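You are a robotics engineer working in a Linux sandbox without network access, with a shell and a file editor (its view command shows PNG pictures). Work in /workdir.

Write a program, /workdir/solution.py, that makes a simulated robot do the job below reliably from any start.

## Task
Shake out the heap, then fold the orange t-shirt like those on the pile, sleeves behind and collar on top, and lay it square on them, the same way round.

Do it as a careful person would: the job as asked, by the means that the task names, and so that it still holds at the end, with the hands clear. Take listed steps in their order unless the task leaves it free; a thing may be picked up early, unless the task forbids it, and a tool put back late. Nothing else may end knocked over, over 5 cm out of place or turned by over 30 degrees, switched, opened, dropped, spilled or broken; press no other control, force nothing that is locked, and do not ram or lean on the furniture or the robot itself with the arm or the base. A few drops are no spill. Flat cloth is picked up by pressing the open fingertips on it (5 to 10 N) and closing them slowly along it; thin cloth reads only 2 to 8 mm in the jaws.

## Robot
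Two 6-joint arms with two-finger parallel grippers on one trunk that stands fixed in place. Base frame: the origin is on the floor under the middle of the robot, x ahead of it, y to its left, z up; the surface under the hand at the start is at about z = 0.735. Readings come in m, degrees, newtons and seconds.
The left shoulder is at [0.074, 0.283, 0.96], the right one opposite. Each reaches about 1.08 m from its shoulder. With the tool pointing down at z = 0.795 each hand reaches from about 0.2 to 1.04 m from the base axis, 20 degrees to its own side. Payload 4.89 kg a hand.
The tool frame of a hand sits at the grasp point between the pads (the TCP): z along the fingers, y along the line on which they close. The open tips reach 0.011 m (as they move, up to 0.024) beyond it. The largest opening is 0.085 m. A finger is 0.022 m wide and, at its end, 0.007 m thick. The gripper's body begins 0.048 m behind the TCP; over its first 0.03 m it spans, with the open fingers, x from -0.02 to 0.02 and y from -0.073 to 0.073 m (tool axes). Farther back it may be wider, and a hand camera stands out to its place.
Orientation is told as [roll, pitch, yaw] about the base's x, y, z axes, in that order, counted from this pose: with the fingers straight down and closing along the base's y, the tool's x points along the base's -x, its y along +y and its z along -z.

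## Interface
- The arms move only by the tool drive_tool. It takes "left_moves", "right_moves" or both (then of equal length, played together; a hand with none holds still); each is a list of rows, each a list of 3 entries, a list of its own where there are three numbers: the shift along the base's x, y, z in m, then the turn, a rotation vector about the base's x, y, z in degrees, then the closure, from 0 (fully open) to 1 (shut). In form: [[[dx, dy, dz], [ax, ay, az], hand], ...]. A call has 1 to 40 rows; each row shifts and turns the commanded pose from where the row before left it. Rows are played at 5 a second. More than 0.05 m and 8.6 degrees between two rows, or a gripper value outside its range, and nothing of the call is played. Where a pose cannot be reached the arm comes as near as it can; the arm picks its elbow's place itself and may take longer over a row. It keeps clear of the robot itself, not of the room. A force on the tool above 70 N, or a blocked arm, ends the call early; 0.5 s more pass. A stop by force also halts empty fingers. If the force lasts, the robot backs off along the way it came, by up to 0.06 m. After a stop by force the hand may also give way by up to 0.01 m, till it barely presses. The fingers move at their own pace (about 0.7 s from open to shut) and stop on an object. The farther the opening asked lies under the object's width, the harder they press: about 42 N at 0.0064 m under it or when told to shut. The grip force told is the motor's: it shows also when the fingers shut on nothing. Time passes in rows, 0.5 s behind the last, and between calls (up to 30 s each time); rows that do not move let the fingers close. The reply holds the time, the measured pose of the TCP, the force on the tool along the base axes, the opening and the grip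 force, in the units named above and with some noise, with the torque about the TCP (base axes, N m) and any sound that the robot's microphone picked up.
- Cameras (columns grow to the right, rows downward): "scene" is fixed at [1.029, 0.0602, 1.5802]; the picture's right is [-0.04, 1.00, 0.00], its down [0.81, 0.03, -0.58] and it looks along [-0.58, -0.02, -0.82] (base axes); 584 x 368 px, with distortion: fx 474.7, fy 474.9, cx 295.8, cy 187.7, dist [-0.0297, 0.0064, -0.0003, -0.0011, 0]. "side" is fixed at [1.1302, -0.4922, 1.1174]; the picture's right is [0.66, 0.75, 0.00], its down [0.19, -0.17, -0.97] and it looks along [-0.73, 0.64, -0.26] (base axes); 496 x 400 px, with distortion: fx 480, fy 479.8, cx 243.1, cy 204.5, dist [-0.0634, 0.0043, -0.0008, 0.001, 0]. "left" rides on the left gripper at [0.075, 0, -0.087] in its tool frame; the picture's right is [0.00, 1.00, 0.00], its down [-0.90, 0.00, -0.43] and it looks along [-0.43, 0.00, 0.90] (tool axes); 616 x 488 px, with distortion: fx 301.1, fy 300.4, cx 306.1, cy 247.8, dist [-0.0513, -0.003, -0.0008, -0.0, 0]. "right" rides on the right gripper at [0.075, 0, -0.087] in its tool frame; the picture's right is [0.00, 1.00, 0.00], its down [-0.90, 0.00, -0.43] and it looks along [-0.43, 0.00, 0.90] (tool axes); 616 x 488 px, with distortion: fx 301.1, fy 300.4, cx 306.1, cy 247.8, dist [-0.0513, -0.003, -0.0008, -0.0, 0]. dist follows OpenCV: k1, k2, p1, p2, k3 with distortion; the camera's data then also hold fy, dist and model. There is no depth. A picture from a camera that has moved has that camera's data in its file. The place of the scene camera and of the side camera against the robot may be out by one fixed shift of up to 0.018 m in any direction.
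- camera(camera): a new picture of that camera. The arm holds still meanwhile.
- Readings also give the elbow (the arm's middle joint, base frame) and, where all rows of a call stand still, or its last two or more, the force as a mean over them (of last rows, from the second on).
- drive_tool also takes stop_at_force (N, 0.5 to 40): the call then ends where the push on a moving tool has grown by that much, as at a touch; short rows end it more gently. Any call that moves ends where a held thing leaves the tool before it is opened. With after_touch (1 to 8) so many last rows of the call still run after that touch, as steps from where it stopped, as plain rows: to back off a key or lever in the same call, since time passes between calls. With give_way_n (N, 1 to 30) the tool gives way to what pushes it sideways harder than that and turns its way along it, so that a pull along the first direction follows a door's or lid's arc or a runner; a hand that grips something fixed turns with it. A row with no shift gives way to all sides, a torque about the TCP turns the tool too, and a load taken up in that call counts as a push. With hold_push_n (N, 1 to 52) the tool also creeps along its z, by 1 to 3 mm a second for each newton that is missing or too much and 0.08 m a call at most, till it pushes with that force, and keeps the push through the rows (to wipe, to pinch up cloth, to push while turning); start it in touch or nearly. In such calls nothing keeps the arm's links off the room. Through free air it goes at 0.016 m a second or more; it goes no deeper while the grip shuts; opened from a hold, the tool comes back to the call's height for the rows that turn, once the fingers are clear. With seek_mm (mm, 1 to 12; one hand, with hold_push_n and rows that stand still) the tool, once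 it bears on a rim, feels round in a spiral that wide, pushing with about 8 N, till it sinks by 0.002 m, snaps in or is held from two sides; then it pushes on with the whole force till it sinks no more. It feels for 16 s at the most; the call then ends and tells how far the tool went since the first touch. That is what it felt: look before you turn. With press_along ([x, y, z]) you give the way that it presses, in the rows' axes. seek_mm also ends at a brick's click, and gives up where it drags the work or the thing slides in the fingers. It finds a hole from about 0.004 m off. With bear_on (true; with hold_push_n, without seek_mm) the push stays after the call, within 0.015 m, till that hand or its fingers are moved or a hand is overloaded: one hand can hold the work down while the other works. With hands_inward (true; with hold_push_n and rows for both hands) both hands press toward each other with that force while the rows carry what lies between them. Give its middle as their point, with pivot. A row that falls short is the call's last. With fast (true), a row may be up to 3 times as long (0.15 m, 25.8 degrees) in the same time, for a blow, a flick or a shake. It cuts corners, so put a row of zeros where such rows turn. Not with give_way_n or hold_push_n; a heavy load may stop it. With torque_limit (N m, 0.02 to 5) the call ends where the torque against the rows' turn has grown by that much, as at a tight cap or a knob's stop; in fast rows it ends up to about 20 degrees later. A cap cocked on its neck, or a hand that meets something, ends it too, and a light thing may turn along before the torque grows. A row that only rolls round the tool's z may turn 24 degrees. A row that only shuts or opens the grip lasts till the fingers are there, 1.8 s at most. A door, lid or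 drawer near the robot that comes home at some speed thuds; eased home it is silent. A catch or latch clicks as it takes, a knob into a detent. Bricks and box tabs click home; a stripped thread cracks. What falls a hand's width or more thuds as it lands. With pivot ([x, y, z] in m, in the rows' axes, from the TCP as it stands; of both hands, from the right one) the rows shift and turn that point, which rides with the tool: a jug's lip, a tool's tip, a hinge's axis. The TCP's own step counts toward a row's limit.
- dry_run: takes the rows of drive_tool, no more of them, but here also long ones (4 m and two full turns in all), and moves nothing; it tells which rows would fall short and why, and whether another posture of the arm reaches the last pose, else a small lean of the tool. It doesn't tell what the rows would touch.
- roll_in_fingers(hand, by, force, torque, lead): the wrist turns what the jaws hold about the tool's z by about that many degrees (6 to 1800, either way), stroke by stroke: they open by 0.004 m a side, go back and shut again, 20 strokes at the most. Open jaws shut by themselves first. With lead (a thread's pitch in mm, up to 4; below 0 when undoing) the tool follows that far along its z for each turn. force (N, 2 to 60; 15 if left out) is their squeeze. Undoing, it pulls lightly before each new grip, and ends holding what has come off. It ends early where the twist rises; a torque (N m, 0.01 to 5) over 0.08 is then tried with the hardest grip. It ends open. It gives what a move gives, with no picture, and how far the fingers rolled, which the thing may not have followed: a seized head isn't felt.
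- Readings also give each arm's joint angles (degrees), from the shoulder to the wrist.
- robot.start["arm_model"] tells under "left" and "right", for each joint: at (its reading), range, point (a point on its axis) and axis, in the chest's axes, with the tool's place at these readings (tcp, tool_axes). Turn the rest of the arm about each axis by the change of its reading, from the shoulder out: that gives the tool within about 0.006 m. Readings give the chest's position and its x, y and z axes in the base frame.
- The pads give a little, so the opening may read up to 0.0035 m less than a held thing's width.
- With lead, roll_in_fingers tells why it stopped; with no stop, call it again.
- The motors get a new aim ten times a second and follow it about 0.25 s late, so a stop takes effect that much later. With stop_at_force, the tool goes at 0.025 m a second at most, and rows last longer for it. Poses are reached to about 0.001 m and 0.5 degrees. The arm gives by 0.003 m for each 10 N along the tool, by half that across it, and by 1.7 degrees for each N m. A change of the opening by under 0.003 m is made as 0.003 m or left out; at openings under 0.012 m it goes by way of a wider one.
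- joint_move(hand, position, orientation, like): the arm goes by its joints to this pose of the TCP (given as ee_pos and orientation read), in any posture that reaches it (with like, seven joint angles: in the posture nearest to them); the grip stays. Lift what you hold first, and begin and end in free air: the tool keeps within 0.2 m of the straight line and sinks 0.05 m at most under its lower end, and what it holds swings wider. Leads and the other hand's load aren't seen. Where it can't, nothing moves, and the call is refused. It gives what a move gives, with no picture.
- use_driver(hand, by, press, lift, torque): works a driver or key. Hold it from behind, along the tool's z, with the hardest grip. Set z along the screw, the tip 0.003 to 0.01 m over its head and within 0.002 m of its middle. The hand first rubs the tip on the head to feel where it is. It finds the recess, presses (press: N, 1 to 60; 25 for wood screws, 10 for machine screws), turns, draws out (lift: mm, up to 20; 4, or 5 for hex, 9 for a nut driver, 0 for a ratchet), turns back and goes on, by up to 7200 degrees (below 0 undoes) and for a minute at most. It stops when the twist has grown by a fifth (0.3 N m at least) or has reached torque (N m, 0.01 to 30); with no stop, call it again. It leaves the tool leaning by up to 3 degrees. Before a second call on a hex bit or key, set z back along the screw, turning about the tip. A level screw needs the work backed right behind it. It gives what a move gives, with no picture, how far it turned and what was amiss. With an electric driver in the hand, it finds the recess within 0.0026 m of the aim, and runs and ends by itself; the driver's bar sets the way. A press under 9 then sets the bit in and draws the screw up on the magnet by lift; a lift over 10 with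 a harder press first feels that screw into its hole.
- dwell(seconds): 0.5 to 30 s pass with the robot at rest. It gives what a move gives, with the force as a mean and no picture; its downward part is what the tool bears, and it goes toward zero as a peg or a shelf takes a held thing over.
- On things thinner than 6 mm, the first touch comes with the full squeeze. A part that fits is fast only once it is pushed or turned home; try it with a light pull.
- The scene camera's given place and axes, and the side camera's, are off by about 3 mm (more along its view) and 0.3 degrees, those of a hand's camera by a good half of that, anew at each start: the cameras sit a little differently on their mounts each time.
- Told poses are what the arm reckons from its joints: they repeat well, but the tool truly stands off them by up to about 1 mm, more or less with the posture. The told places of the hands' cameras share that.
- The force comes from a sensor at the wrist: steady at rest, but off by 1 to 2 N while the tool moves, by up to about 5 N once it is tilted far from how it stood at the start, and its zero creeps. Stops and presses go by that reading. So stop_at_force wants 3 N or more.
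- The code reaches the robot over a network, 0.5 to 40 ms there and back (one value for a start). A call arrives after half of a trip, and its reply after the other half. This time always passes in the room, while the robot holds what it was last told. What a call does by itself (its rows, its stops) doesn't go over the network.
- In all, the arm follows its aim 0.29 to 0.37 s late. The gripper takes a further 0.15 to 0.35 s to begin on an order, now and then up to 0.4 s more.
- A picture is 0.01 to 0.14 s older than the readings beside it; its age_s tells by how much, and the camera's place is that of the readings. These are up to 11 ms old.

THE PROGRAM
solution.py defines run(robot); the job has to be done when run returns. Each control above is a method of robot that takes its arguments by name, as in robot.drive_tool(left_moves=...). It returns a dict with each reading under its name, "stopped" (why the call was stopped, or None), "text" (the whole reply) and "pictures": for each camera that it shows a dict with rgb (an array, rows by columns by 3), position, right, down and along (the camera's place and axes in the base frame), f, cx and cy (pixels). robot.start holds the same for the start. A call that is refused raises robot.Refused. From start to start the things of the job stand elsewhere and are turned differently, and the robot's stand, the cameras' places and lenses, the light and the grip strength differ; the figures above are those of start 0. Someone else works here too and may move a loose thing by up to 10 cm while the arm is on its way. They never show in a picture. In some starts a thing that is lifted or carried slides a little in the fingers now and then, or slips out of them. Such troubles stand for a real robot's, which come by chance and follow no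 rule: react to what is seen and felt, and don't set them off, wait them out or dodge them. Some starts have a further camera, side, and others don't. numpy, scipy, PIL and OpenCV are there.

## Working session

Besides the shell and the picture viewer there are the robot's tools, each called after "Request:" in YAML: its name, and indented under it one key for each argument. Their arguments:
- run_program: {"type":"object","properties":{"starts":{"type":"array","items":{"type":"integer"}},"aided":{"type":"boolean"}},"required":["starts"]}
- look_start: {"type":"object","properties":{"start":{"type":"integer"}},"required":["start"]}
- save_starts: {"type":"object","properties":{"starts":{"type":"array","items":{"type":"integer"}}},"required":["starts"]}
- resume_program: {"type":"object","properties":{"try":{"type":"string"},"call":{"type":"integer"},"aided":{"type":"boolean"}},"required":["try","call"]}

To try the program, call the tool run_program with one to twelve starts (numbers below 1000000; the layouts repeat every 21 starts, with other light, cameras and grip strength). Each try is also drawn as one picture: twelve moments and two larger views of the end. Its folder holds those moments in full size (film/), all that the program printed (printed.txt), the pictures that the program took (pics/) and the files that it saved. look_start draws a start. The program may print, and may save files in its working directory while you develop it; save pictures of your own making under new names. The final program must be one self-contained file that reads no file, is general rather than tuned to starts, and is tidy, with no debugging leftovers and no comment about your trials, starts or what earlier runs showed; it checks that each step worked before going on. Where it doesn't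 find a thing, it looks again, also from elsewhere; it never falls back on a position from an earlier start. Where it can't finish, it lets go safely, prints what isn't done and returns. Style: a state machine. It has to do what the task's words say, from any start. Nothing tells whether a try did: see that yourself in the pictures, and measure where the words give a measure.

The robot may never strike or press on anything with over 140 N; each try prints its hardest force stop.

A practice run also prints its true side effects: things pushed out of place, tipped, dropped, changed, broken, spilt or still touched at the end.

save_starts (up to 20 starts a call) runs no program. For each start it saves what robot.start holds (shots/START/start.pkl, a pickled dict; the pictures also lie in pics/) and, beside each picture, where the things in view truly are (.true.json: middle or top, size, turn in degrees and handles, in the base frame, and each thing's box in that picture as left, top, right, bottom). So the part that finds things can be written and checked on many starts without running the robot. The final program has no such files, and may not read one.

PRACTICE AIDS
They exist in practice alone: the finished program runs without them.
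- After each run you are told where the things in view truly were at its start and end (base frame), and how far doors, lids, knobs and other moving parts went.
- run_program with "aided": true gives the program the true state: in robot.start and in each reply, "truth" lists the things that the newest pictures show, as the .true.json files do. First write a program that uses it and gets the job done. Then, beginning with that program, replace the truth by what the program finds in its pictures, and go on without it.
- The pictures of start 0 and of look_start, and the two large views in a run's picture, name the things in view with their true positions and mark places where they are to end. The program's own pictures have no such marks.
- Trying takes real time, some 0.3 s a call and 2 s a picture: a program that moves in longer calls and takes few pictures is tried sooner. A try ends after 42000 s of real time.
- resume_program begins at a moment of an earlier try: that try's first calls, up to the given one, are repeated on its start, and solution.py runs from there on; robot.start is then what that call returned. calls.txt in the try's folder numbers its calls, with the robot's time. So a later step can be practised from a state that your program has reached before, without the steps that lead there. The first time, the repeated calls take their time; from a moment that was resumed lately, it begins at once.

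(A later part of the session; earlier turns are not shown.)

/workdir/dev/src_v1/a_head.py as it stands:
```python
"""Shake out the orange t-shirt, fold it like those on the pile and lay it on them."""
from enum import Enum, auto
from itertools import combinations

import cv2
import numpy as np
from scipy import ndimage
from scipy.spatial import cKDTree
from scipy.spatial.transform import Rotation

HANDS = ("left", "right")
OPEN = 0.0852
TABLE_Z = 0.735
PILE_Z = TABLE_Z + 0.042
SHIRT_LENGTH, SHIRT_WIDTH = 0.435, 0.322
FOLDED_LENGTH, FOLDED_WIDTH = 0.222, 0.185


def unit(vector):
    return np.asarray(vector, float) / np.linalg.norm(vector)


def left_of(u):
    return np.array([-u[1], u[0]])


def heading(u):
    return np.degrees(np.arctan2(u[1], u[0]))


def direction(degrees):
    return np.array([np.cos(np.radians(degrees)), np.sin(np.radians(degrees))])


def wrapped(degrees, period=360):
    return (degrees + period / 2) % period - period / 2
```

```bash
cd /workdir; ls; wc -l src/*; cat src/a_head.py src/b_see.py
```

```text
__pycache__
dev
pics
runs
shots
solution.py
src
start0
   43 src/a_head.py
  233 src/b_see.py
  212 src/c_move.py
  488 src/d_job.py
  976 total
"""Shake out the orange t-shirt, fold it like those on the pile and lay it on them."""
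from collections import Counter
from contextlib import suppress
from dataclasses import dataclass, field, replace
from enum import Enum, auto
from itertools import combinations, product

import cv2
import numpy as np
from scipy import ndimage
from scipy.spatial import cKDTree
from scipy.spatial.transform import Rotation

HANDS = ("left", "right")
OPEN = 0.0852
TABLE_Z = 0.735
PILE_Z = TABLE_Z + 0.042
PILE_TOP = PILE_Z - 0.007  # the height of the top shirt's rounded outline
SHIRT_LENGTH, SHIRT_WIDTH = 0.435, 0.322
FOLDED_LENGTH, FOLDED_WIDTH = 0.225, 0.187
STRIP_WIDTH = 0.17  # narrower than the pile, as the side folds spread when the strip is doubled
X, Y = np.eye(2)


def unit(vector):
    return np.asarray(vector, float) / np.linalg.norm(vector)


def left_of(u):
    return np.array([-u[1], u[0]])


def heading(u):
    return np.degrees(np.arctan2(u[1], u[0]))


def direction(degrees):
    return np.array([np.cos(np.radians(degrees)), np.sin(np.radians(degrees))])


def wrapped(degrees, period=360):
    return (degrees + period / 2) % period - period / 2


# ---------------------------------------------------------------- seeing

CELL = 0.002
ORIGIN = np.array([0.1, -1.1])
GRID = np.stack(np.mgrid[0:550, 0:950], axis=-1) * CELL + ORIGIN


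def cells(points):
    """Row and column indices of table points in a plan view."""
    index = np.round((np.asarray(points) - ORIGIN) / CELL).astype(int)
    return (np.clip(index[..., 0], 0, GRID.shape[0] - 1),
            np.clip(index[..., 1], 0, GRID.shape[1] - 1))


def morph(mask, operation, radius):
    size = 2 * int(round(radius / CELL)) + 1
    disc = cv2.getStructuringElement(cv2.MORPH_ELLIPSE, (size, size))
    return cv2.morphologyEx(mask.astype(np.uint8), operation, disc) > 0


def largest(mask):
    """The largest patch of a mask, without holes."""
    labels, count = ndimage.label(mask)
    if not count:
        return mask
    return ndimage.binary_fill_holes(labels == 1 + np.argmax(np.bincount(labels.ravel())[1:]))


def normals_of(line, span=1):
    """Unit normals along a line of points, to the right of its course."""
    course = np.roll(line, -span, axis=0) - np.roll(line, span, axis=0)
    return course[:, ::-1] * [1, -1] / (np.linalg.norm(course, axis=1, keepdims=True) + 1e-9)


class Plan:
    """A hand camera's picture, redrawn as seen from straight above for things at height z."""

    def __init__(self, picture, z, opening=OPEN):
        ray = np.dstack([GRID, np.full(GRID.shape[:2], z)]) - picture["position"]
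        depth = np.maximum(ray @ picture["along"], 1e-3)
        x = np.clip(ray @ picture["right"] / depth, -1.5, 1.5)
        y = np.clip(ray @ picture["down"] / depth, -1.5, 1.5)
        k1, k2, p1, p2, k3 = picture.get("dist", np.zeros(5))
        r2 = x * x + y * y
        radial = 1 + r2 * (k1 + r2 * (k2 + r2 * k3))
        column = x * radial + 2 * p1 * x * y + p2 * (r2 + 2 * x * x)
        row = y * radial + p1 * (r2 + 2 * y * y) + 2 * p2 * x * y
        column = (column * picture["f"] + picture["cx"]).astype(np.float32)
        row = (row * picture.get("fy", picture["f"]) + picture["cy"]).astype(np.float32)
        rgb = cv2.GaussianBlur(np.asarray(picture["rgb"], np.float32), (0, 0), 0.8)
        self.rgb = cv2.remap(rgb, column, row, cv2.INTER_LINEAR, borderMode=cv2.BORDER_REPLICATE)
        finger_row = 0.11 if opening > 0.08 else 0.05
        behind_fingers = (y > 0.6) | ((y > finger_row) & (np.abs(x) > 8 * opening / 2 - 0.07))
        self.seen = ((column > 1) & (column < rgb.shape[1] - 2) & (row > 1) & (row < rgb.shape[0] - 2)
                     & (r2 < 2.2) & ~behind_fingers)
        log = np.log(self.rgb + 4)
        self.warmth = log[..., 0] - log[..., 2]
        self.orange = self.warmth + 0.4 * log[..., 0]
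        self.warm = self.seen & (self.warmth > 0.15) & (log[..., 1] - log[..., 2] > 0.06)

    def table_edge(self, axis, band, span, covered):
        """Where the wood ends along an axis, going from span[0] to span[1] at the farthest."""
        along = np.arange(span[0], span[1], CELL * np.sign(span[1] - span[0]))
        points = np.stack(np.meshgrid(along, np.arange(*band, CELL), indexing="ij"), axis=-1)
        index = cells(points[..., ::-1] if axis else points)
        ignored = ~self.seen[index] | covered[index] | (self.warmth[index] < -0.2)
        profile = np.ma.median(np.ma.masked_where(ignored, self.warmth[index]), axis=1)
        drop = np.ma.filled(profile[:-8] - profile[8:], 0)
        steep = np.flatnonzero(drop > max(0.12, 0.6 * drop.max()))
        return along[steep[0] + 6] if len(steep) else span[1]

    def shirt(self):
        """The patch that is clearly more orange than the wood around it, or None."""
        if self.warm.sum() < 5000:
            return None
        smooth = np.where(self.warm, cv2.GaussianBlur(self.orange, (0, 0), 3), 0)
        level = np.sort(smooth[self.warm])[-1500]
        if level - np.percentile(self.orange[self.warm], 35) < 0.25:
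            return None
        mask = largest(smooth > level - 0.12)
        for _ in range(3):
            wood = (self.warm & ~morph(mask, cv2.MORPH_DILATE, 0.012)).astype(np.float32)
            share = cv2.blur(wood, (101, 101))
            ground = np.where(share > 0.02, cv2.blur(self.orange * wood, (101, 101)) / (share + 1e-6),
                              np.median(self.orange[wood > 0]))
            cloth = self.seen & (self.orange > (ground + np.median(self.orange[mask])) / 2)
            labels = ndimage.label(morph(cloth, cv2.MORPH_OPEN, CELL))[0]
            mask = largest(np.isin(labels, labels[mask]) & (labels > 0))
            if mask.sum() * CELL ** 2 < 0.01:
                return None
        return Patch(mask, self)

    def pile(self):
        """The blue top of the pile, or None."""
        blue = self.seen & (self.warmth < -0.25)
        if blue.sum() * CELL ** 2 < 0.008:
            return None
        blue = self.seen & (self.warmth < 0.45 * np.median(self.warmth[blue]))
        return Patch(largest(morph(blue, cv2.MORPH_OPEN, CELL)), self)

    def confirms(self, patch, spot, radius):
        """Whether the shirt's outline around a spot is still where an earlier view had it."""
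        near = np.linalg.norm(patch.outline - spot, axis=1) < radius
        inside = cells((patch.outline - 0.008 * patch.normals)[near])
        outside = cells((patch.outline + 0.008 * patch.normals)[near])
        usable = self.seen[inside] & self.seen[outside] & self.warm[inside]
        step = (self.orange[inside] - self.orange[outside])[usable]
        return len(step) < 10 or np.mean(step > 0.15) > 0.55


class Patch:
    """A thing's area in a plan view."""

    def __init__(self, mask, plan):
        self.mask, self.plan = mask, plan
        self.points = GRID[mask]
        self.centre = self.points.mean(axis=0)
        self.area = len(self.points) * CELL ** 2
        contours = cv2.findContours(mask.astype(np.uint8), cv2.RETR_EXTERNAL, cv2.CHAIN_APPROX_NONE)[0]
        line = max(contours, key=len)[:, 0, ::-1] * CELL + ORIGIN
        normals = normals_of(line, 3)
        normals *= np.sign(np.sum(normals * (line - self.centre)))
        true_edge = morph(plan.seen, cv2.MORPH_ERODE, 0.004)[cells(line)]
        self.whole = true_edge.mean() > 0.995
        self.outline, self.normals = (line + normals * CELL / 2)[true_edge], normals[true_edge]

    def inward(self, point, radius=0.025):
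        """The direction from a point of the outline into the cloth."""
        near = self.points[np.linalg.norm(self.points - point, axis=1) < radius]
        return unit(near.mean(axis=0) - point)

    def rim(self, start, way):
        """Where the patch ends, going from a point within it."""
        offset = self.points - start
        ahead = np.sort(offset[np.abs(offset @ left_of(way)) < 0.008] @ way)
        return start + way * (ahead[-4] + CELL / 2 if len(ahead) > 4 else 0)

    def extent(self, origin, u):
        """Least and greatest offsets from an origin, as rows of (along u, to its left)."""
        offset = (self.outline - origin) @ np.column_stack([u, left_of(u)])
        return np.percentile(offset, [0.5, 99.5], axis=0)

    def corners(self):
        hull = cv2.convexHull(self.outline.astype(np.float32))
        return cv2.approxPolyDP(hull, 0.006, True)[:, 0].astype(float)

    def print_spot(self):
        """The middle of the pale print on the shirt's front, or None if it does not show."""
        plan, inner = self.plan, morph(self.mask, cv2.MORPH_ERODE, 0.008)
        pale = inner & (plan.warmth < 0.5 * np.median(plan.warmth[inner])) & (
            plan.rgb[..., 1] > 1.2 * np.median(plan.rgb[..., 1][inner]))
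        return GRID[largest(pale)].mean(axis=0) if pale.sum() * CELL ** 2 > 0.0015 else None


def outline(left, right=None):
    """Points and outward normals all round a shape, from the corners of its left and mirrored right half."""
    corners = np.vstack([left, np.array(right or left)[-2::-1] * [1, -1]])
    run = np.r_[0, np.cumsum(np.linalg.norm(np.diff(corners, axis=0), axis=1))]
    steps = np.arange(0, run[-1], 0.004)
    line = np.column_stack([np.interp(steps, run, corners[:, k]) for k in (0, 1)])
    return np.hstack([line, normals_of(line)])


# Shapes as (toward the collar, to the left): the shirt from between its neck points, the pile from its middle.
COLLAR = [(-0.015, 0), (-0.011, 0.035), (0, 0.052)]
OPEN_SIDE = COLLAR + [(-0.045, 0.135), (-0.1, 0.195), (-0.17, 0.195), (-0.177, 0.16),
                      (-SHIRT_LENGTH, SHIRT_WIDTH / 2), (-SHIRT_LENGTH, 0)]
FOLDED_SIDE = COLLAR + [(-0.017, STRIP_WIDTH / 2), (-SHIRT_LENGTH, STRIP_WIDTH / 2), (-SHIRT_LENGTH, 0)]
FLAT, HALF_FOLDED, STRIP = outline(OPEN_SIDE), outline(OPEN_SIDE, FOLDED_SIDE), outline(FOLDED_SIDE)
HEM = FLAT[FLAT[:, 0] < 0.13 - SHIRT_LENGTH]
PILE = outline([(0.096, 0), (0.099, 0.025), (0.107, 0.049), (0.095, 0.066), (0.086, 0.09), (0, 0.088),
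                (-0.101, 0.082), (-0.107, 0.06), (-0.11, 0)])


class Fit:
    """A shape laid on a patch's outline; error is their mean distance, capped point by point."""

    def __init__(self, patch, shape, origin, u, weight=1.0):
        self.patch, self.shape = patch, shape
        self.origin, self.u = np.array(origin, float), unit(u)
        tree = cKDTree(np.hstack([patch.outline, 0.01 * patch.normals]))
        for slack in np.geomspace(0.03, 0.004, 14):
            axes = np.vstack([self.u, left_of(self.u)])
            points, normals = self.origin + shape[:, :2] @ axes, shape[:, 2:] @ axes
            gap = patch.outline[tree.query(np.hstack([points, 0.01 * normals]))[1]] - points
            distance = np.linalg.norm(gap, axis=1)
            seen = patch.plan.seen[cells(points)]
            trust = weight * seen / (1 + (distance / slack) ** 2)
            pivot = np.average(points, axis=0, weights=trust + 1e-9)
            arm = points - pivot
            lever = np.column_stack([normals, arm[:, 0] * normals[:, 1] - arm[:, 1] * normals[:, 0]])
            step = np.linalg.solve((lever.T * trust) @ lever + np.diag([0.5, 0.5, 0.01]),
                                   (lever.T * trust) @ np.sum(gap * normals, axis=1))
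            turn = Rotation.from_rotvec([0, 0, step[2]]).as_matrix()[:2, :2]
            self.origin, self.u = pivot + step[:2] + turn @ (self.origin - pivot), turn @ self.u
        self.v = left_of(self.u)
        self.error = np.where(seen, np.minimum(distance, 0.03), 0.005).mean()

    def at(self, along, across):
        return self.origin + along * self.u + across * self.v

    def near(self, along, across):
        """A point of the shape, placed by the stretch of outline around it."""
        weight = np.exp(-np.sum((self.shape[:, :2] - [along, across]) ** 2, axis=1) / (2 * 0.07 ** 2))
        return Fit(self.patch, self.shape, self.origin, self.u, weight).at(along, across)


def best(fits):
    return min(fits, key=lambda fit: fit.error, default=None)


def fit_whole(patch, shape, print_spot=None):
    """A shape laid on a patch, whichever way that is turned; a shirt's print has to lie on its chest."""
    middle = shape[:, :2].mean(axis=0)
    ways = (direction(angle) for angle in range(0, 360, 30))
    fits = [Fit(patch, shape, patch.centre - middle[0] * u - middle[1] * left_of(u), u) for u in ways]
    if print_spot is not None:
        for fit in fits:
            fit.error += max(np.linalg.norm(fit.at(-0.165, 0) - print_spot) - 0.02, 0)
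    return best(fits)


def fit_hem(patch):
    """The hem with the lower part of both side seams, or None."""
    fits = []
    for a, b in combinations(patch.corners(), 2):
        if abs(np.linalg.norm(a - b) - SHIRT_WIDTH) < 0.06:
            u = left_of(unit(a - b))
            u = u * np.sign(u @ (patch.centre - a) + 1e-9)
            fits.append(Fit(patch, HEM, (a + b) / 2 + SHIRT_LENGTH * u, u))
    fit = best(fits)
    return fit if fit and fit.error < 0.0055 else None
```

```bash
cd /workdir; cat src/c_move.py
```

```text
# ---------------------------------------------------------------- moving

SHOULDER = {"left": np.array([0.06, 0.42, 0.96]), "right": np.array([0.06, -0.42, 0.96])}
SIDE = {"left": 1, "right": -1}
TIP = 0.024                                  # how far the shut fingertips reach beyond the TCP
CAMERA = np.array([-0.075, 0, 0.087 + TIP])  # from the fingertips, with the fingers pointing down
LEANS = np.stack(np.mgrid[-60:61:2, -60:61:2], axis=-1).reshape(-1, 2).astype(float)


class Trouble(Exception):
    """A step did not go as planned."""


class OutOfReach(Trouble):
    """A move was not begun, as the arms cannot make it."""


def other(hand):
    return HANDS[1 - HANDS.index(hand)]


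def leaning(lean):
    """The turn that points the fingers from straight down toward `lean`, by its length in degrees."""
    lean = np.asarray(lean, float)
    return Rotation.from_rotvec(np.stack([lean[..., 1], -lean[..., 0], 0 * lean[..., 0]], -1), degrees=True)


def turned(yaw, lean=(0, 0)):
    return leaning(lean) * Rotation.from_euler("z", yaw, degrees=True)


def leans(easy=(0, 0), barred=(0, 0)):
    """Extra leans, the least first: toward `easy` they count little, and none goes toward `barred`."""
    allowed = LEANS[LEANS @ np.asarray(barred) < 1]
    cost = np.sum(allowed ** 2, axis=1) - 0.85 * np.maximum(allowed @ np.asarray(easy), 0) ** 2
    return allowed[np.argsort(cost, kind="stable")]


def closing_yaw(way, near):
    """The yaw, within a quarter turn of `near`, at which the fingers close along `way`."""
    return near + wrapped(heading(way) - 90 - near, 180)


def finger_reach(opening):
    """How far the fingertips reach beyond the TCP at an opening."""
    return np.sqrt(0.0571 ** 2 - (opening / 2 - 0.0052) ** 2) - 0.0322


@dataclass
class Leg:
    """A straight piece of a path: the hands' goals, their opening, the longest row and the fewest rows."""
    poses: dict = field(default_factory=dict)
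    opening: float = None
    step: float = 0.048
    rows: int = 1


@dataclass
class Pinch:
    """Where and how one hand takes up flat cloth; `place` is the TCP's with the open tips on it."""
    hand: str
    spot: np.ndarray
    yaw: float
    opening: float
    place: np.ndarray
    turn: Rotation


def over(pinches, height):
    poses = {p.hand: (p.place + p.turn.apply([0, 0, height]), p.turn) for p in pinches}
    return Leg(poses, opening=pinches[0].opening)


def approach(pinches):
    return [over(pinches, 0.16), over(pinches, 0.07)]


class Arms:
    """Both arms, driven along legs."""

    def __init__(self, robot):
        self.robot, self.reading = robot, robot.start
        self.aim = {hand: self.measured(hand) for hand in HANDS}
        self.opening = {hand: self.reading[hand + "_opening"] for hand in HANDS}
        self.holding = []       # the pinches by which cloth is held
        self.wall_y = -np.inf   # the arms stay to the left of this

    def measured(self, hand):
        turn = Rotation.from_euler("xyz", self.reading[hand + "_orientation"], degrees=True)
        return np.array(self.reading[hand + "_ee_pos"], float), turn

    def tip(self, hand):
        place, turn = self.aim[hand]
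        return place - turn.apply([0, 0, TIP])

    def has_cloth(self, hand):
        return self.reading[hand + "_opening"] > 0.0008

    def in_reach(self, hand, tip, turn):
        """Whether the arm is neither stretched out, nor folded onto its own base, nor at the wall."""
        fingers = turn.apply([0, 0, -1])
        wrist = tip - (TIP + 0.242) * fingers - SHOULDER[hand]
        radius = np.linalg.norm(wrist[..., :2], axis=-1)
        angle = np.arctan2(wrist[..., 1], wrist[..., 0]) + SIDE[hand] * np.arcsin(0.133 / np.maximum(radius, 0.14))
        out = np.stack([np.cos(angle), np.sin(angle), 0 * angle], axis=-1)
        link = np.cross(np.cross([0, 0, 1], out), fingers)
        forearm_end = wrist + 0.1 * link / np.linalg.norm(link, axis=-1, keepdims=True)
        forearm_out = np.sum(forearm_end * out, axis=-1)
        rightmost = np.minimum(SHOULDER[hand][1] + np.minimum(forearm_out * out[..., 1], wrist[..., 1]) - 0.085,
                               (tip + turn.apply(CAMERA))[..., 1] - 0.04)
        return ((np.hypot(forearm_out, forearm_end[..., 2]) < 0.803) & (radius > 0.275)
                & (fingers[..., 2] < -0.45) & (rightmost > self.wall_y))

    def pose(self, hand, spot, height, turn, extra=leans()):
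        """The TCP's place and turn with the shut fingertips over a spot, leaning more only where reach demands."""
        tip = np.array([*spot, TABLE_Z + height])
        if not self.in_reach(hand, tip, turn):
            turns = leaning(extra) * turn
            good = np.flatnonzero(self.in_reach(hand, tip, turns))
            if not len(good):
                raise OutOfReach(f"the {hand} hand cannot reach {np.round(tip, 2)}")
            turn = turns[int(good[0])]
        return tip + turn.apply([0, 0, TIP]), turn

    def pinch(self, hand, spot, yaw, opening, floor=0.0):
        """A pinch on cloth that lies `floor` above the table; the hand leans only so that both tips touch."""
        about_jaws = np.array(sorted(range(-30, 31, 2), key=abs))[:, None] * direction(yaw)
        turn = self.pose(hand, spot, floor + 0.03, turned(yaw), about_jaws)[1]
        up = turn.apply([0, 0, 1])
        clearance = finger_reach(opening) * up[2] + 0.011 * np.linalg.norm(up[:2]) - 0.0005
        place = np.array([*(spot + 0.012 * up[:2]), TABLE_Z + floor + clearance])
        return Pinch(hand, np.array(spot), yaw, opening, place, turn)

    def shifted(self, hands, shift):
        return {hand: (self.aim[hand][0] + shift, self.aim[hand][1]) for hand in hands}

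    def rows(self, legs, whole=False):
        """The rows for each hand that the legs move, and the aims and openings after them."""
        hands = [hand for hand in HANDS if any(hand in leg.poses for leg in legs)]
        aim, opening, rows = dict(self.aim), dict(self.opening), {hand: [] for hand in hands}
        for leg in legs:
            goal = {**aim, **leg.poses}
            shifts = {hand: goal[hand][0] - aim[hand][0] for hand in hands}
            turns = {hand: (goal[hand][1] * aim[hand][1].inv()).as_rotvec(degrees=True) for hand in hands}
            count = 1 if whole else int(np.ceil(max(
                leg.rows, *(np.linalg.norm(shift) / leg.step for shift in shifts.values()),
                *(np.linalg.norm(turn) / 8.4 for turn in turns.values()))))
            for hand in hands:
                if leg.opening is not None and hand in leg.poses:
                    opening[hand] = leg.opening
                closure = float(np.clip(1 - opening[hand] / OPEN, 0, 1))
                rows[hand] += [[(shifts[hand] / count).tolist(), (turns[hand] / count).tolist(), closure]] * count
            aim = goal
        return rows, aim, opening

    def can(self, legs):
        """Whether the arms can follow the legs without meeting the robot or their limits."""
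        rows = self.rows(legs, whole=True)[0]
        return "fall short" not in self.robot.dry_run(**{hand + "_moves": rows[hand] for hand in rows})["text"]

    def choose(self, plan, options):
        """The first option whose legs, given by `plan`, the arms can follow."""
        for option in options:
            with suppress(Trouble):
                if self.can(plan(option)):
                    return option
        raise OutOfReach("the arms cannot make the move")

    def go(self, *legs, **options):
        """Follow the legs; lost cloth, or an early end other than an asked-for touch, is trouble."""
        rows, aim, opening = self.rows(legs)
        for first in range(0, len(next(iter(rows.values()))), 40):
            moves = {hand + "_moves": rows[hand][first:first + 40] for hand in rows}
            self.reading = self.robot.drive_tool(**moves, **options)
            short = "out of reach" in self.reading["text"]
            if self.reading["stopped"] or short:
                aim = {**self.aim, **{hand: self.measured(hand) for hand in rows}}
                break
        self.aim, self.opening = aim, opening
        self.check_hold()
        if short or (self.reading["stopped"] and "stop_at_force" not in options):
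            raise Trouble(f"a move ended early ({self.reading['stopped'] or 'out of reach'})")

    def check_hold(self):
        for p in self.holding:
            if not self.has_cloth(p.hand):
                raise Trouble(f"the {p.hand} hand holds no cloth")

    def view(self, hand, z):
        picture = self.robot.camera(camera=hand)["pictures"][hand]
        return Plan(picture, z, self.opening[hand])

    def take(self, pinches):
        """From just above the cloth: press the open fingertips on it and close them along it."""
        hands = [p.hand for p in pinches]
        rest = {hand: self.reading[hand + "_force"][2] for hand in hands}
        self.go(over(pinches, 0.012), replace(over(pinches, 0.0), rows=2))
        for _ in range(5):
            push = {hand: self.reading[hand + "_force"][2] - rest[hand] for hand in hands}
            if all(4 < force < 11 for force in push.values()):
                break
            self.go(Leg({hand: self.shifted([hand], [0, 0, (push[hand] - 7) / 3500])[hand] for hand in hands}))
        rise = finger_reach(0) - finger_reach(pinches[0].opening)
        self.holding = pinches
        self.go(Leg(self.shifted(hands, [0, 0, rise]), opening=0.0, rows=2))

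    def release(self, away=(0, 0), opening=0.024):
        """Open a little and rise off the cloth, drawing `away` from it."""
        hands, self.holding = [p.hand for p in self.holding], []
        self.go(Leg(self.shifted(hands, 0), opening=opening, rows=2), Leg(self.shifted(hands, [*away, 0.05])))
```

```bash
cd /workdir; cat src/d_job.py
```

```text
# ---------------------------------------------------------------- the job

class State(Enum):
    SURVEY = auto()
    INSPECT = auto()
    SHAKE_OUT = auto()
    PULL_NEARER = auto()
    SPREAD = auto()
    FOLD_RIGHT = auto()
    FOLD_LEFT = auto()
    LOCATE_PILE = auto()
    FETCH_PILE = auto()
    STACK = auto()
    CHECK = auto()
    TAKE_BACK = auto()
    RECOVER = auto()
    FINISH = auto()
    END = auto()


TRIES = {State.INSPECT: 30, State.SHAKE_OUT: 7, State.SPREAD: 7, State.STACK: 4, State.TAKE_BACK: 2,
         State.RECOVER: 12}
SEARCH_SPOTS = np.array([(0.6, 0.15), (0.55, -0.35), (0.75, -0.1), (0.65, -0.6), (0.45, -0.05)])

# The lay on the pile: fingertips along it from its middle, above it, and the share of the hands' final lean.
LAY_PATH = ((0.105, 0.235, 0), (0.075, 0.195, 0), (0, 0.135, 0.4), (-0.065, 0.07, 0.85), (-0.092, 0.03, 1),
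            (-0.092, 0.03, 1), (-0.097, 0.09, 1))
LAY_POSTURES = list(product((0, -8, -16, -24, -32), ((0, 0), (12, 0), (12, 12), (24, 0))))


class Job:
    def __init__(self, robot):
        self.robot, self.arms = robot, Arms(robot)
        self.visits = Counter()
        self.hem_x = self.lane_y = None     # where the open shirt is to lie
        self.where = SEARCH_SPOTS[0]        # where to look for the shirt first
        self.shirt = self.fit = None        # the shirt as last seen, and the shape laid on it
        self.pile = self.pile_home = None   # the pile as last seen, and its place if it has been fetched
        self.stacked = False

    def run(self):
        state = self.first
        while state is not State.END:
            note("==", state.name)
            self.visits[state] += 1
            if self.visits[state] > TRIES.get(state, 6):
                print(f"{state.name} has been tried too often.")
                state = State.FINISH
            try:
                state = getattr(self, state.name.lower())()
            except (Trouble, self.robot.Refused) as trouble:
                print(f"{state.name}: {trouble}")
                note("!!", trouble)
                state = State.END if state is State.FINISH else State.RECOVER
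        print("The shirt lies folded on the pile." if self.stacked else
              "Not done: the shirt does not lie neatly folded on the pile.")

    first = State.SURVEY

    # ---- looking

    def look_pose(self, hand, spot, height):
        """A pose that puts a spot in the middle of the part of the picture that the fingers leave free."""
        for lean in sorted(range(-39, 46, 3), key=lambda lean: abs(lean + 12)):
            ahead = height * np.mean(np.tan(np.radians([lean - 14, lean + 32])))
            tip = np.array([*(spot - ahead * X), TABLE_Z + height]) - leaning(lean * X).apply(CAMERA)
            if self.arms.in_reach(hand, tip, leaning(lean * X)):
                return self.arms.pose(hand, tip[:2], tip[2] - TABLE_Z, leaning(lean * X))
        raise Trouble(f"the {hand} camera cannot be brought over {np.round(spot, 2)}")

    def parked(self, hand):
        return Leg({hand: self.arms.pose(hand, [0.52, SIDE[hand] * 0.38], 0.32, turned(0))}, OPEN)

    def travel(self, poses):
        """Open the hands and take them to poses, clear of the table and of each other; the rest is parked."""
        arms = self.arms
        low = [hand for hand in HANDS if arms.tip(hand)[2] < TABLE_Z + 0.13]
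        rise = Leg({hand: arms.pose(hand, arms.tip(hand)[:2], 0.14, arms.aim[hand][1]) for hand in low})
        left, right = (self.parked(hand) for hand in HANDS)
        goal = Leg({**left.poses, **right.poses, **poses}, OPEN)
        detours = [[], [left], [right], [left, right], [right, left]]
        arms.go(*arms.choose(list, [[rise, *detour, goal] for detour in detours]))

    def look_at(self, spot, height, z):
        hand = "left" if spot[1] > -0.08 else "right"
        self.travel({hand: self.look_pose(hand, spot, height)})
        return self.arms.view(hand, z)

    def find(self, thing, spot, height, z):
        """The whole outline of a thing from above; where it is not at the spot, look from other places."""
        spots, found = [spot, *SEARCH_SPOTS], []
        while spots and len(found) < 3:
            patch = None
            with suppress(Trouble):
                patch = thing(self.look_at(spots.pop(0), height, z))
            if patch and patch.whole:
                return patch
            if patch:
                found.append(patch)
                spots.insert(0, patch.outline.min(axis=0) / 2 + patch.outline.max(axis=0) / 2 + 0.02 * X)
            height = 0.64
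        if not found:
            raise Trouble(f"the {thing.__name__} is not to be seen")
        return max(found, key=lambda patch: patch.area)

    def find_pile(self, spot):
        fit = fit_whole(self.find(Plan.pile, spot, 0.42, PILE_TOP), PILE)
        note("pile", fit.origin, heading(fit.u), fit.error)
        if fit.error > 0.005:
            raise Trouble("the pile's outline is not clear")
        self.pile = fit

    def on_pile(self, points, margin=0.0):
        offset = np.abs((points - self.pile.origin) @ np.column_stack([self.pile.u, self.pile.v]))
        return np.all(offset < np.array([FOLDED_LENGTH, FOLDED_WIDTH]) / 2 + margin, axis=-1)

    # ---- handling

    def pick(self, plan, options, radius=0.3):
        """Take the shirt by the first plan of pinches and legs that the arms can follow; return those legs."""
        arms = self.arms

        def rehearsal(way):
            pinches, legs = plan(way[1])
            return way[0] + approach(pinches) + [over(pinches, 0.003)] + legs

        parking = [Leg({**self.parked("left").poses, **self.parked("right").poses})]
        detour, option = arms.choose(rehearsal, [(detour, option) for option in options for detour in ([], parking)])
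        note("option", option, len(detour))
        pinches, legs = plan(option)
        arms.go(*detour, *approach(pinches))
        for p in pinches:
            if not arms.view(p.hand, TABLE_Z + 0.004).confirms(self.shirt, p.spot, radius):
                raise Trouble("the shirt has been moved")
        arms.take(pinches)
        return legs

    def corner_pinch(self, hand, corner, near_yaw, twist=0):
        """A pinch that closes from a corner of the shirt into the cloth."""
        way = self.shirt.inward(corner)
        depth = 0.012 + 0.004 * (self.visits[State.RECOVER] % 3)
        return self.arms.pinch(hand, corner + depth * way, closing_yaw(way, near_yaw) + twist, 0.042)

    def farthest_corners(self):
        """The two corners of the shirt that lie farthest apart, as the left and the right hand would take them."""
        pair = max(combinations(self.shirt.corners(), 2), key=lambda pair: np.linalg.norm(pair[0] - pair[1]))
        return sorted(pair, key=lambda corner: -corner @ direction(60))

    def carried(self, pinches, middle, height, turn, span, **leg):
        """Both pinches at a height, `span` apart around a middle, turned together from how they lay."""
        across = span / 2 * direction(heading(pinches[0].spot - pinches[1].spot) + turn)
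        return Leg({p.hand: self.arms.pose(p.hand, middle + sign * across, height, turned(p.yaw + turn), leans(X))
                    for p, sign in zip(pinches, (1, -1))}, **leg)

    def hoist(self, pinches, middle, height, turn, span):
        """Legs that raise both pinches and bring them round to hang the shirt over a middle."""
        start = (pinches[0].spot + pinches[1].spot) / 2
        lying = np.linalg.norm(pinches[0].spot - pinches[1].spot)
        return [self.carried(pinches, start + (middle - start) * share, height * rise, turn * share,
                             lying + (span - lying) * share)
                for share, rise in ((0, 0.25), (0.3, 0.55), (0.65, 0.85), (1, 1))]

    def fold_under(self, side, offsets, lifts, pull):
        """Lift the shirt along a fold line so that its side hangs, and lay it down on that side."""
        fit, shirt, arms = self.fit, self.shirt, self.arms
        out = side * fit.v
        shoulder = shirt.rim(fit.near(0, 0) - 0.06 * fit.u + offsets[0] * out, fit.u) - 0.014 * fit.u
        corner = fit.near(-SHIRT_LENGTH, side * SHIRT_WIDTH / 2)
        hem = shirt.rim(corner - (SHIRT_WIDTH / 2 - offsets[1]) * out + 0.05 * fit.u, -fit.u) + 0.015 * fit.u
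        lifts = np.array(lifts)

        def plan(option):
            roll, far = option
            pinches = [arms.pinch(hand, spot, heading(fit.u), 0.035) for hand, spot in ((far, shoulder), (other(far), hem))]

            def held(inward, heights, share, step):
                return Leg({p.hand: arms.pose(p.hand, p.spot - d * out, h, leaning(-share * roll * out) * p.turn, leans(fit.u))
                            for p, d, h in zip(pinches, np.broadcast_to(inward, 2), np.broadcast_to(heights, 2))},
                           step=step)

            return pinches, [held(0.3 * lifts, 0.5 * lifts, 0.3, 0.04), held(0.95 * lifts, lifts, 0.7, 0.04), Leg(),
                             held((0.07, 0.06), (0.09, 0.08), 0.85, 0.03), held(0.01, 0.03, 1, 0.03),
                             held(-pull, (0.016, 0.014), 1, 0.03)]

        nearer = sorted(HANDS, key=lambda hand: np.linalg.norm(shoulder + 0.05 * out - SHOULDER[hand][:2]))
        arms.go(*self.pick(plan, list(product((35, 25, 12), nearer))))
        arms.release(0.022 * out)
        self.where = fit.at(-SHIRT_LENGTH / 2, 0)
        return State.INSPECT

    def doubled(self, spot, u, height, half_span, lean=0, tilts=(0, 0), step=0.048):
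        """Both hands on the fold of the doubled strip; they lean along it, and tilt toward each other."""
        poses = {}
        for hand, tilt in zip(HANDS, tilts):
            out = SIDE[hand] * left_of(u)
            turn = leaning(lean * u) * turned(heading(u) - SIDE[hand] * 90, -tilt * out)
            poses[hand] = self.arms.pose(hand, spot + half_span * out, height, turn, leans(u, out))
        return Leg(poses, step=step)

    def lay(self, posture, half_span, margin=0.0):
        """Legs that lay the doubled strip on the pile, open and rise; a margin rehearses them with less room."""
        lean, tilts = posture
        legs = [self.doubled(self.pile.at(along - share * margin, 0), self.pile.u, PILE_Z - TABLE_Z + height,
                             half_span - share * margin / 2, share * lean, share * np.array(tilts), 0.03)
                for along, height, share in LAY_PATH]
        legs[-2].opening, legs[-2].rows = 0.035, 2
        return legs

    def follow_pile(self):
        """With the doubled strip hanging before the pile: whether the pile is found elsewhere than thought."""
        rear, fits = PILE[PILE[:, 0] < 0.02], []
        for hand in HANDS:
            patch = self.arms.view(hand, PILE_TOP).pile()
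            if patch:
                starts = (self.pile.origin, patch.centre, patch.centre + 0.04 * self.pile.u)
                fits.append(best(Fit(patch, rear, origin, self.pile.u) for origin in starts))
        note("follow", [(fit.origin - self.pile.origin, round(heading(fit.u) - heading(self.pile.u), 1), round(fit.error, 4)) for fit in fits])
        fit = best(fits)
        if not fit:
            raise Trouble("the pile is no longer to be seen")
        moved = np.linalg.norm(fit.origin - self.pile.origin) > 0.015 or fit.u @ self.pile.u < np.cos(np.radians(6))
        if moved:
            self.pile = fit
        return moved

    def slide_pile(self, goal):
        """Slide the pile over the table, with the open right fingers low against one of its long sides."""
        pile, arms = self.pile, self.arms
        way = pile.v * np.sign((goal - pile.origin) @ pile.v)
        turn = turned(closing_yaw(pile.u, heading(-way)), 30 * way)

        def behind(centre, gap, height, step=0.048):
            spot = centre - (FOLDED_WIDTH / 2 + 0.007 + gap) * way
            return Leg({"right": arms.pose("right", spot, height, turn, leans(-way))}, step=step)

        self.travel(behind(pile.origin, 0.03, 0.16).poses)
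        arms.go(behind(pile.origin, 0.03, 0.0, 0.03), behind(pile.origin, 0, 0.0, 0.015),
                *(behind(centre, 0, 0.0, 0.02) for centre in np.linspace(pile.origin, goal, 4)[1:]),
                behind(goal, 0.03, 0.0), behind(goal, 0.04, 0.16))

    # ---- states

    def survey(self):
        """Find the table's edges, the pile and the heap, and choose a free lane for folding."""
        arms = self.arms
        self.travel({"left": self.look_pose("left", np.array([0.53, 0.15]), 0.6),
                     "right": self.look_pose("right", np.array([0.44, -0.35]), 0.6)})
        left, right = (arms.view(hand, TABLE_Z) for hand in HANDS)
        sightings = [shirt for shirt in (left.shirt(), right.shirt()) if shirt]
        covered = np.any([shirt.mask for shirt in sightings] + [left.seen & False], axis=0)
        near_edge = right.table_edge(0, (-0.5, 0.1), (0.55, 0.12), covered)
        left_edge = left.table_edge(1, (0.42, 0.8), (0.1, 0.75), covered)
        arms.wall_y = right.table_edge(1, (0.4, 0.7), (-0.45, -1.05), covered)
        if sightings:
            self.where = max(sightings, key=lambda shirt: shirt.area).centre
        pile = arms.view("right", PILE_TOP).pile()
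        self.pile = fit_whole(pile, PILE) if pile and pile.whole else None
        if not self.pile or self.pile.error > 0.003:
            self.find_pile(pile.centre if pile else SEARCH_SPOTS[1])
        self.hem_x = max(near_edge + 0.035, 0.34)
        self.lane_y = max(min(0.0, left_edge - 0.26), self.pile.patch.outline[:, 1].max() + 0.28)
        note("edges", near_edge, left_edge, arms.wall_y, "lane", self.hem_x, self.lane_y, "pile", self.pile.origin, heading(self.pile.u))
        return State.INSPECT

    def inspect(self):
        """Look at the shirt and tell from its outline what it needs next."""
        height = 0.6 if self.visits[State.SHAKE_OUT] else 0.42
        self.shirt = shirt = self.find(Plan.shirt, self.where, height, TABLE_Z + 0.004)
        self.where = shirt.centre
        if self.on_pile(shirt.points, -0.02).sum() * CELL ** 2 > 0.003:
            return State.TAKE_BACK
        print_spot = shirt.print_spot()
        stages = ((STRIP, 0.065, State.LOCATE_PILE), (HALF_FOLDED, 0.095, State.FOLD_LEFT), (FLAT, 0.125, State.FOLD_RIGHT))
        for shape, least_area, state in stages:
            self.fit = fit = fit_whole(shirt, shape, print_spot)
            note(state.name, "area", shirt.area, "error", fit.error, fit.origin, heading(fit.u), "print", print_spot, shirt.extent(fit.origin, fit.u).T.ravel())
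            if print_spot is not None and fit.error < 0.007 and shirt.area > least_area and abs(heading(fit.u)) < 20:
                return state
        return State.SPREAD if fit_hem(shirt) else State.SHAKE_OUT

    def shake_out(self):
        """Take the heap by its two farthest corners, stretch it, shake it and draw it over the table."""
        arms, corners = self.arms, self.farthest_corners()
        x = max(self.hem_x, 0.38)
        hang = np.array([x + 0.13, self.lane_y])
        span = max(np.linalg.norm(corners[0] - corners[1]) - 0.024, 0.27)

        def turn(pinches):
            return wrapped(90 - heading(pinches[0].spot - pinches[1].spot))

        def plan(twists):
            near_yaw = (heading(corners[0] - corners[1]) - 90) / 2
            pinches = [self.corner_pinch(*each, near_yaw, twist) for each, twist in zip(zip(HANDS, corners), twists)]
            return pinches, self.hoist(pinches, hang, 0.52, turn(pinches), span)

        def held(x, height, span, **leg):
            return self.carried(arms.holding, np.array([x, self.lane_y]), height, turn(arms.holding), span, **leg)

        try:
            legs = self.pick(plan, [(0, 0), (25, 0), (-25, 0), (0, 180), (180, 0)], 0.04)
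        except OutOfReach:
            return State.PULL_NEARER
        arms.go(*legs)
        arms.go(held(hang[0], 0.52, 0.62, step=0.02), stop_at_force=4)
        span = arms.tip("left")[1] - arms.tip("right")[1] - 0.015
        note("span", span)
        arms.go(*(held(hang[0] + reach, 0.52, span, step=0.15) for reach in (0, 0.09, -0.05, 0.09, -0.05, 0)), fast=True)
        arms.go(held(x, 0.44, span), Leg(rows=2), held(x, 0.38, span), held(x + 0.33, 0.04, span - 0.01))
        arms.release()
        self.where = np.array([x + 0.22, self.lane_y])
        return State.INSPECT

    def pull_nearer(self):
        """One hand cannot reach its corner: the other hand draws that corner toward it."""
        corners = dict(zip(HANDS, self.farthest_corners()))
        far = max(HANDS, key=lambda hand: np.linalg.norm(corners[hand] - SHOULDER[hand][:2]))
        hand, start = other(far), corners[far]
        way = np.array([self.hem_x + 0.22, self.lane_y + SIDE[far] * 0.2]) - start
        goal = start + unit(way) * min(np.linalg.norm(way), 0.3)

        def plan(twist):
            p = self.corner_pinch(hand, start, 0, twist)
            stops = ((p.spot, 0.06), ((p.spot + goal) / 2, 0.12), (goal, 0.025))
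            return [p], [Leg({hand: self.arms.pose(hand, spot, height, p.turn)}) for spot, height in stops]

        self.travel({})
        self.arms.go(*self.pick(plan, (0, 25, -25, 180), 0.04))
        self.arms.release()
        self.where = (goal + corners[hand]) / 2
        return State.INSPECT

    def spread(self):
        """Hang the shirt by its hem corners and draw it over the table, front up and collar away."""
        shirt, arms, hem = self.shirt, self.arms, fit_hem(self.shirt)
        back_up = shirt.print_spot() is None and shirt.area > 0.125
        spots = [shirt.rim(hem.near(-SHIRT_LENGTH, side * SHIRT_WIDTH / 2) - side * 0.011 * hem.v + 0.03 * hem.u, -hem.u)
                 + 0.006 * hem.u for side in ((-1, 1) if back_up else (1, -1))]
        span = np.linalg.norm(spots[0] - spots[1]) - 0.002

        def plan(sideways):
            """Where the hands would have to cross, they swap corners and lay the shirt sideways first."""
            left, right = spots[::-1] if sideways else spots
            swing = wrapped(heading(left - right) - 90)
            if abs(swing) > 115:
                raise Trouble("the arms would cross")
            turn = -90 * sideways - swing
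            end, u = (np.array([self.hem_x + 0.25, self.lane_y - 0.2]), Y) if sideways else (np.array([self.hem_x + 0.02, self.lane_y]), X)
            pinches = [arms.pinch(hand, spot, closing_yaw(hem.u, -turn / 2 - SIDE[hand] * 20), 0.03)
                       for hand, spot in zip(HANDS, (left, right))]
            path = ((0.45, 0.41), (0.3, 0.27), (0.04, 0.04), (0, 0.02))
            return pinches, self.hoist(pinches, end + 0.46 * u, 0.47, turn, span) + [Leg(rows=3)] + [
                self.carried(pinches, end + reach * u, height, turn, span) for reach, height in path]

        try:
            legs = self.pick(plan, (False, True))
        except OutOfReach:
            return State.SHAKE_OUT
        arms.go(*legs)
        arms.release(opening=0.04)
        self.where = np.array([self.hem_x + SHIRT_LENGTH / 2, self.lane_y])
        return State.INSPECT

    def fold_right(self):
        return self.fold_under(-1, (0.074, 0.078), (0.17, 0.12), 0.035)

    def fold_left(self):
        return self.fold_under(1, (0.083, 0.084), (0.145, 0.115), 0.008)

    def locate_pile(self):
        """Look at the pile afresh, and see that both hands can reach over it."""
        self.find_pile(self.pile.origin)
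        try:
            self.lay(LAY_POSTURES[0], STRIP_WIDTH / 2)
        except OutOfReach:
            return State.FETCH_PILE
        return State.STACK

    def fetch_pile(self):
        """Slide the pile next to the strip, for the time being."""
        if self.pile_home is None:
            self.pile_home = self.pile.origin
        beside = self.shirt.outline[:, 1].min() - 0.22
        goal = np.array([np.clip(self.pile.origin[0] - 0.05, self.hem_x + 0.1, 0.6), max(beside, self.pile.origin[1] + 0.05)])
        self.slide_pile(goal)
        self.find_pile(goal)
        return State.INSPECT

    def stack(self):
        """Lift the strip by its middle so that it hangs in two, and lay it on the pile, collar up."""
        fit, arms = self.fit, self.arms
        fold = fit.near(0, 0) - 0.229 * fit.u
        edges = [self.shirt.rim(fold, SIDE[hand] * fit.v) for hand in HANDS]
        middle, half_span = np.mean(edges, axis=0), max(np.linalg.norm(edges[0] - edges[1]) / 2 - 0.012, 0.07)

        def plan(_):
            pinches = [arms.pinch(hand, middle + SIDE[hand] * half_span * fit.v, heading(fit.u) - SIDE[hand] * 90, 0.04, 0.001)
                       for hand in HANDS]
            return pinches, [self.doubled(middle + 0.01 * fit.u, fit.u, 0.1, half_span),
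                             self.doubled(middle, fit.u, 0.29, half_span)]

        arms.go(*self.pick(plan, [None]))
        for _ in range(4):
            posture = arms.choose(lambda posture: self.lay(posture, half_span, 0.015), LAY_POSTURES)
            note("posture", posture)
            legs = self.lay(posture, half_span)
            arms.go(legs[0], Leg(rows=2))
            if not self.follow_pile():
                break
        arms.go(*legs[1:-2])
        arms.holding = []
        self.where = self.pile.origin
        arms.go(*legs[-2:])
        return State.CHECK

    def check(self):
        """Measure the folded shirt against the pile under it."""
        self.shirt = packet = self.find(Plan.shirt, self.pile.origin, 0.5, PILE_Z + 0.018)
        edges = packet.extent(self.pile.origin, self.pile.u)
        size, wanted = edges[1] - edges[0], np.array([FOLDED_LENGTH, FOLDED_WIDTH])
        uncovered = packet.plan.pile()
        note("packet", edges.T.ravel(), size, packet.area / size.prod(), packet.print_spot(), uncovered and uncovered.area)
        self.stacked = bool(np.all(np.abs(edges - np.outer([-0.5, 0.5], wanted)) < 0.027) and np.all(np.abs(size - wanted) < 0.03)
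                            and packet.area > 0.75 * size.prod() and packet.print_spot() is not None and not uncovered)
        return State.FINISH if self.stacked else State.TAKE_BACK

    def take_back(self):
        """Lift the shirt off the pile with one hand, and lay it out to begin again."""
        shirt, arms = self.shirt, self.arms
        inner = GRID[morph(shirt.mask, cv2.MORPH_ERODE, 0.012)]
        inner = inner[self.on_pile(inner, -0.025)]
        if not len(inner):
            return State.SHAKE_OUT
        spot = inner[np.argmax(inner @ (self.pile.u + self.pile.v))]
        self.travel({})
        p = arms.pinch("right", spot, heading(self.pile.u), 0.04, PILE_Z - TABLE_Z + 0.002)
        arms.go(*approach([p]))
        arms.take([p])
        self.lay_out(p)
        return State.INSPECT

    def lay_out(self, p):
        """Hang the shirt from one hand and draw it across the lane, so that it comes to lie long."""
        arms, side = self.arms, SIDE[p.hand]
        arms.holding = [p]
        self.where = np.array([self.hem_x + 0.22, self.lane_y])
        stops = ((arms.tip(p.hand)[:2], 0.35), (self.where, 0.55), (self.where - side * 0.22 * Y, 0.5),
                 (self.where + side * 0.25 * Y, 0.03))
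        arms.go(*(Leg({p.hand: arms.pose(p.hand, spot, height, turned(np.clip(p.yaw, -90, 90)))}) for spot, height in stops))
        arms.release()

    def put_down(self):
        """Lay down whatever is held: back where it was taken if that is near, else out in the lane."""
        arms = self.arms
        pinches, arms.holding = arms.holding, []
        held = [p for p in pinches if arms.has_cloth(p.hand)]
        if held and max(np.linalg.norm(arms.aim[p.hand][0] - p.place) for p in held) > 0.25:
            free = other(held[0].hand)
            arms.go(Leg(arms.shifted([free], 0), opening=0.04, rows=2))
            arms.go(Leg({free: arms.pose(free, arms.tip(free)[:2], max(arms.tip(free)[2] - TABLE_Z, 0.2), arms.aim[free][1])}),
                    self.parked(free))
            self.lay_out(held[0])
        elif pinches:
            arms.go(replace(over(pinches, 0.015), opening=None))
            arms.holding = pinches
            arms.release()

    def recover(self):
        self.put_down()
        return State.INSPECT if self.lane_y is not None else State.SURVEY

    def finish(self):
        """Let go, put the pile back if it was fetched, and take the hands away."""
        self.put_down()
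        for _ in range(3):
            if self.pile_home is None or np.linalg.norm(self.pile.origin - self.pile_home) < 0.025:
                break
            self.slide_pile(self.pile_home)
            top = self.find(Plan.shirt if self.stacked else Plan.pile, self.pile_home, 0.5, PILE_Z + 0.018 * self.stacked)
            self.pile.origin = top.centre
            note("returned", top.centre - self.pile_home)
        self.travel({})
        return State.END


def run(robot):
    Job(robot).run()
```

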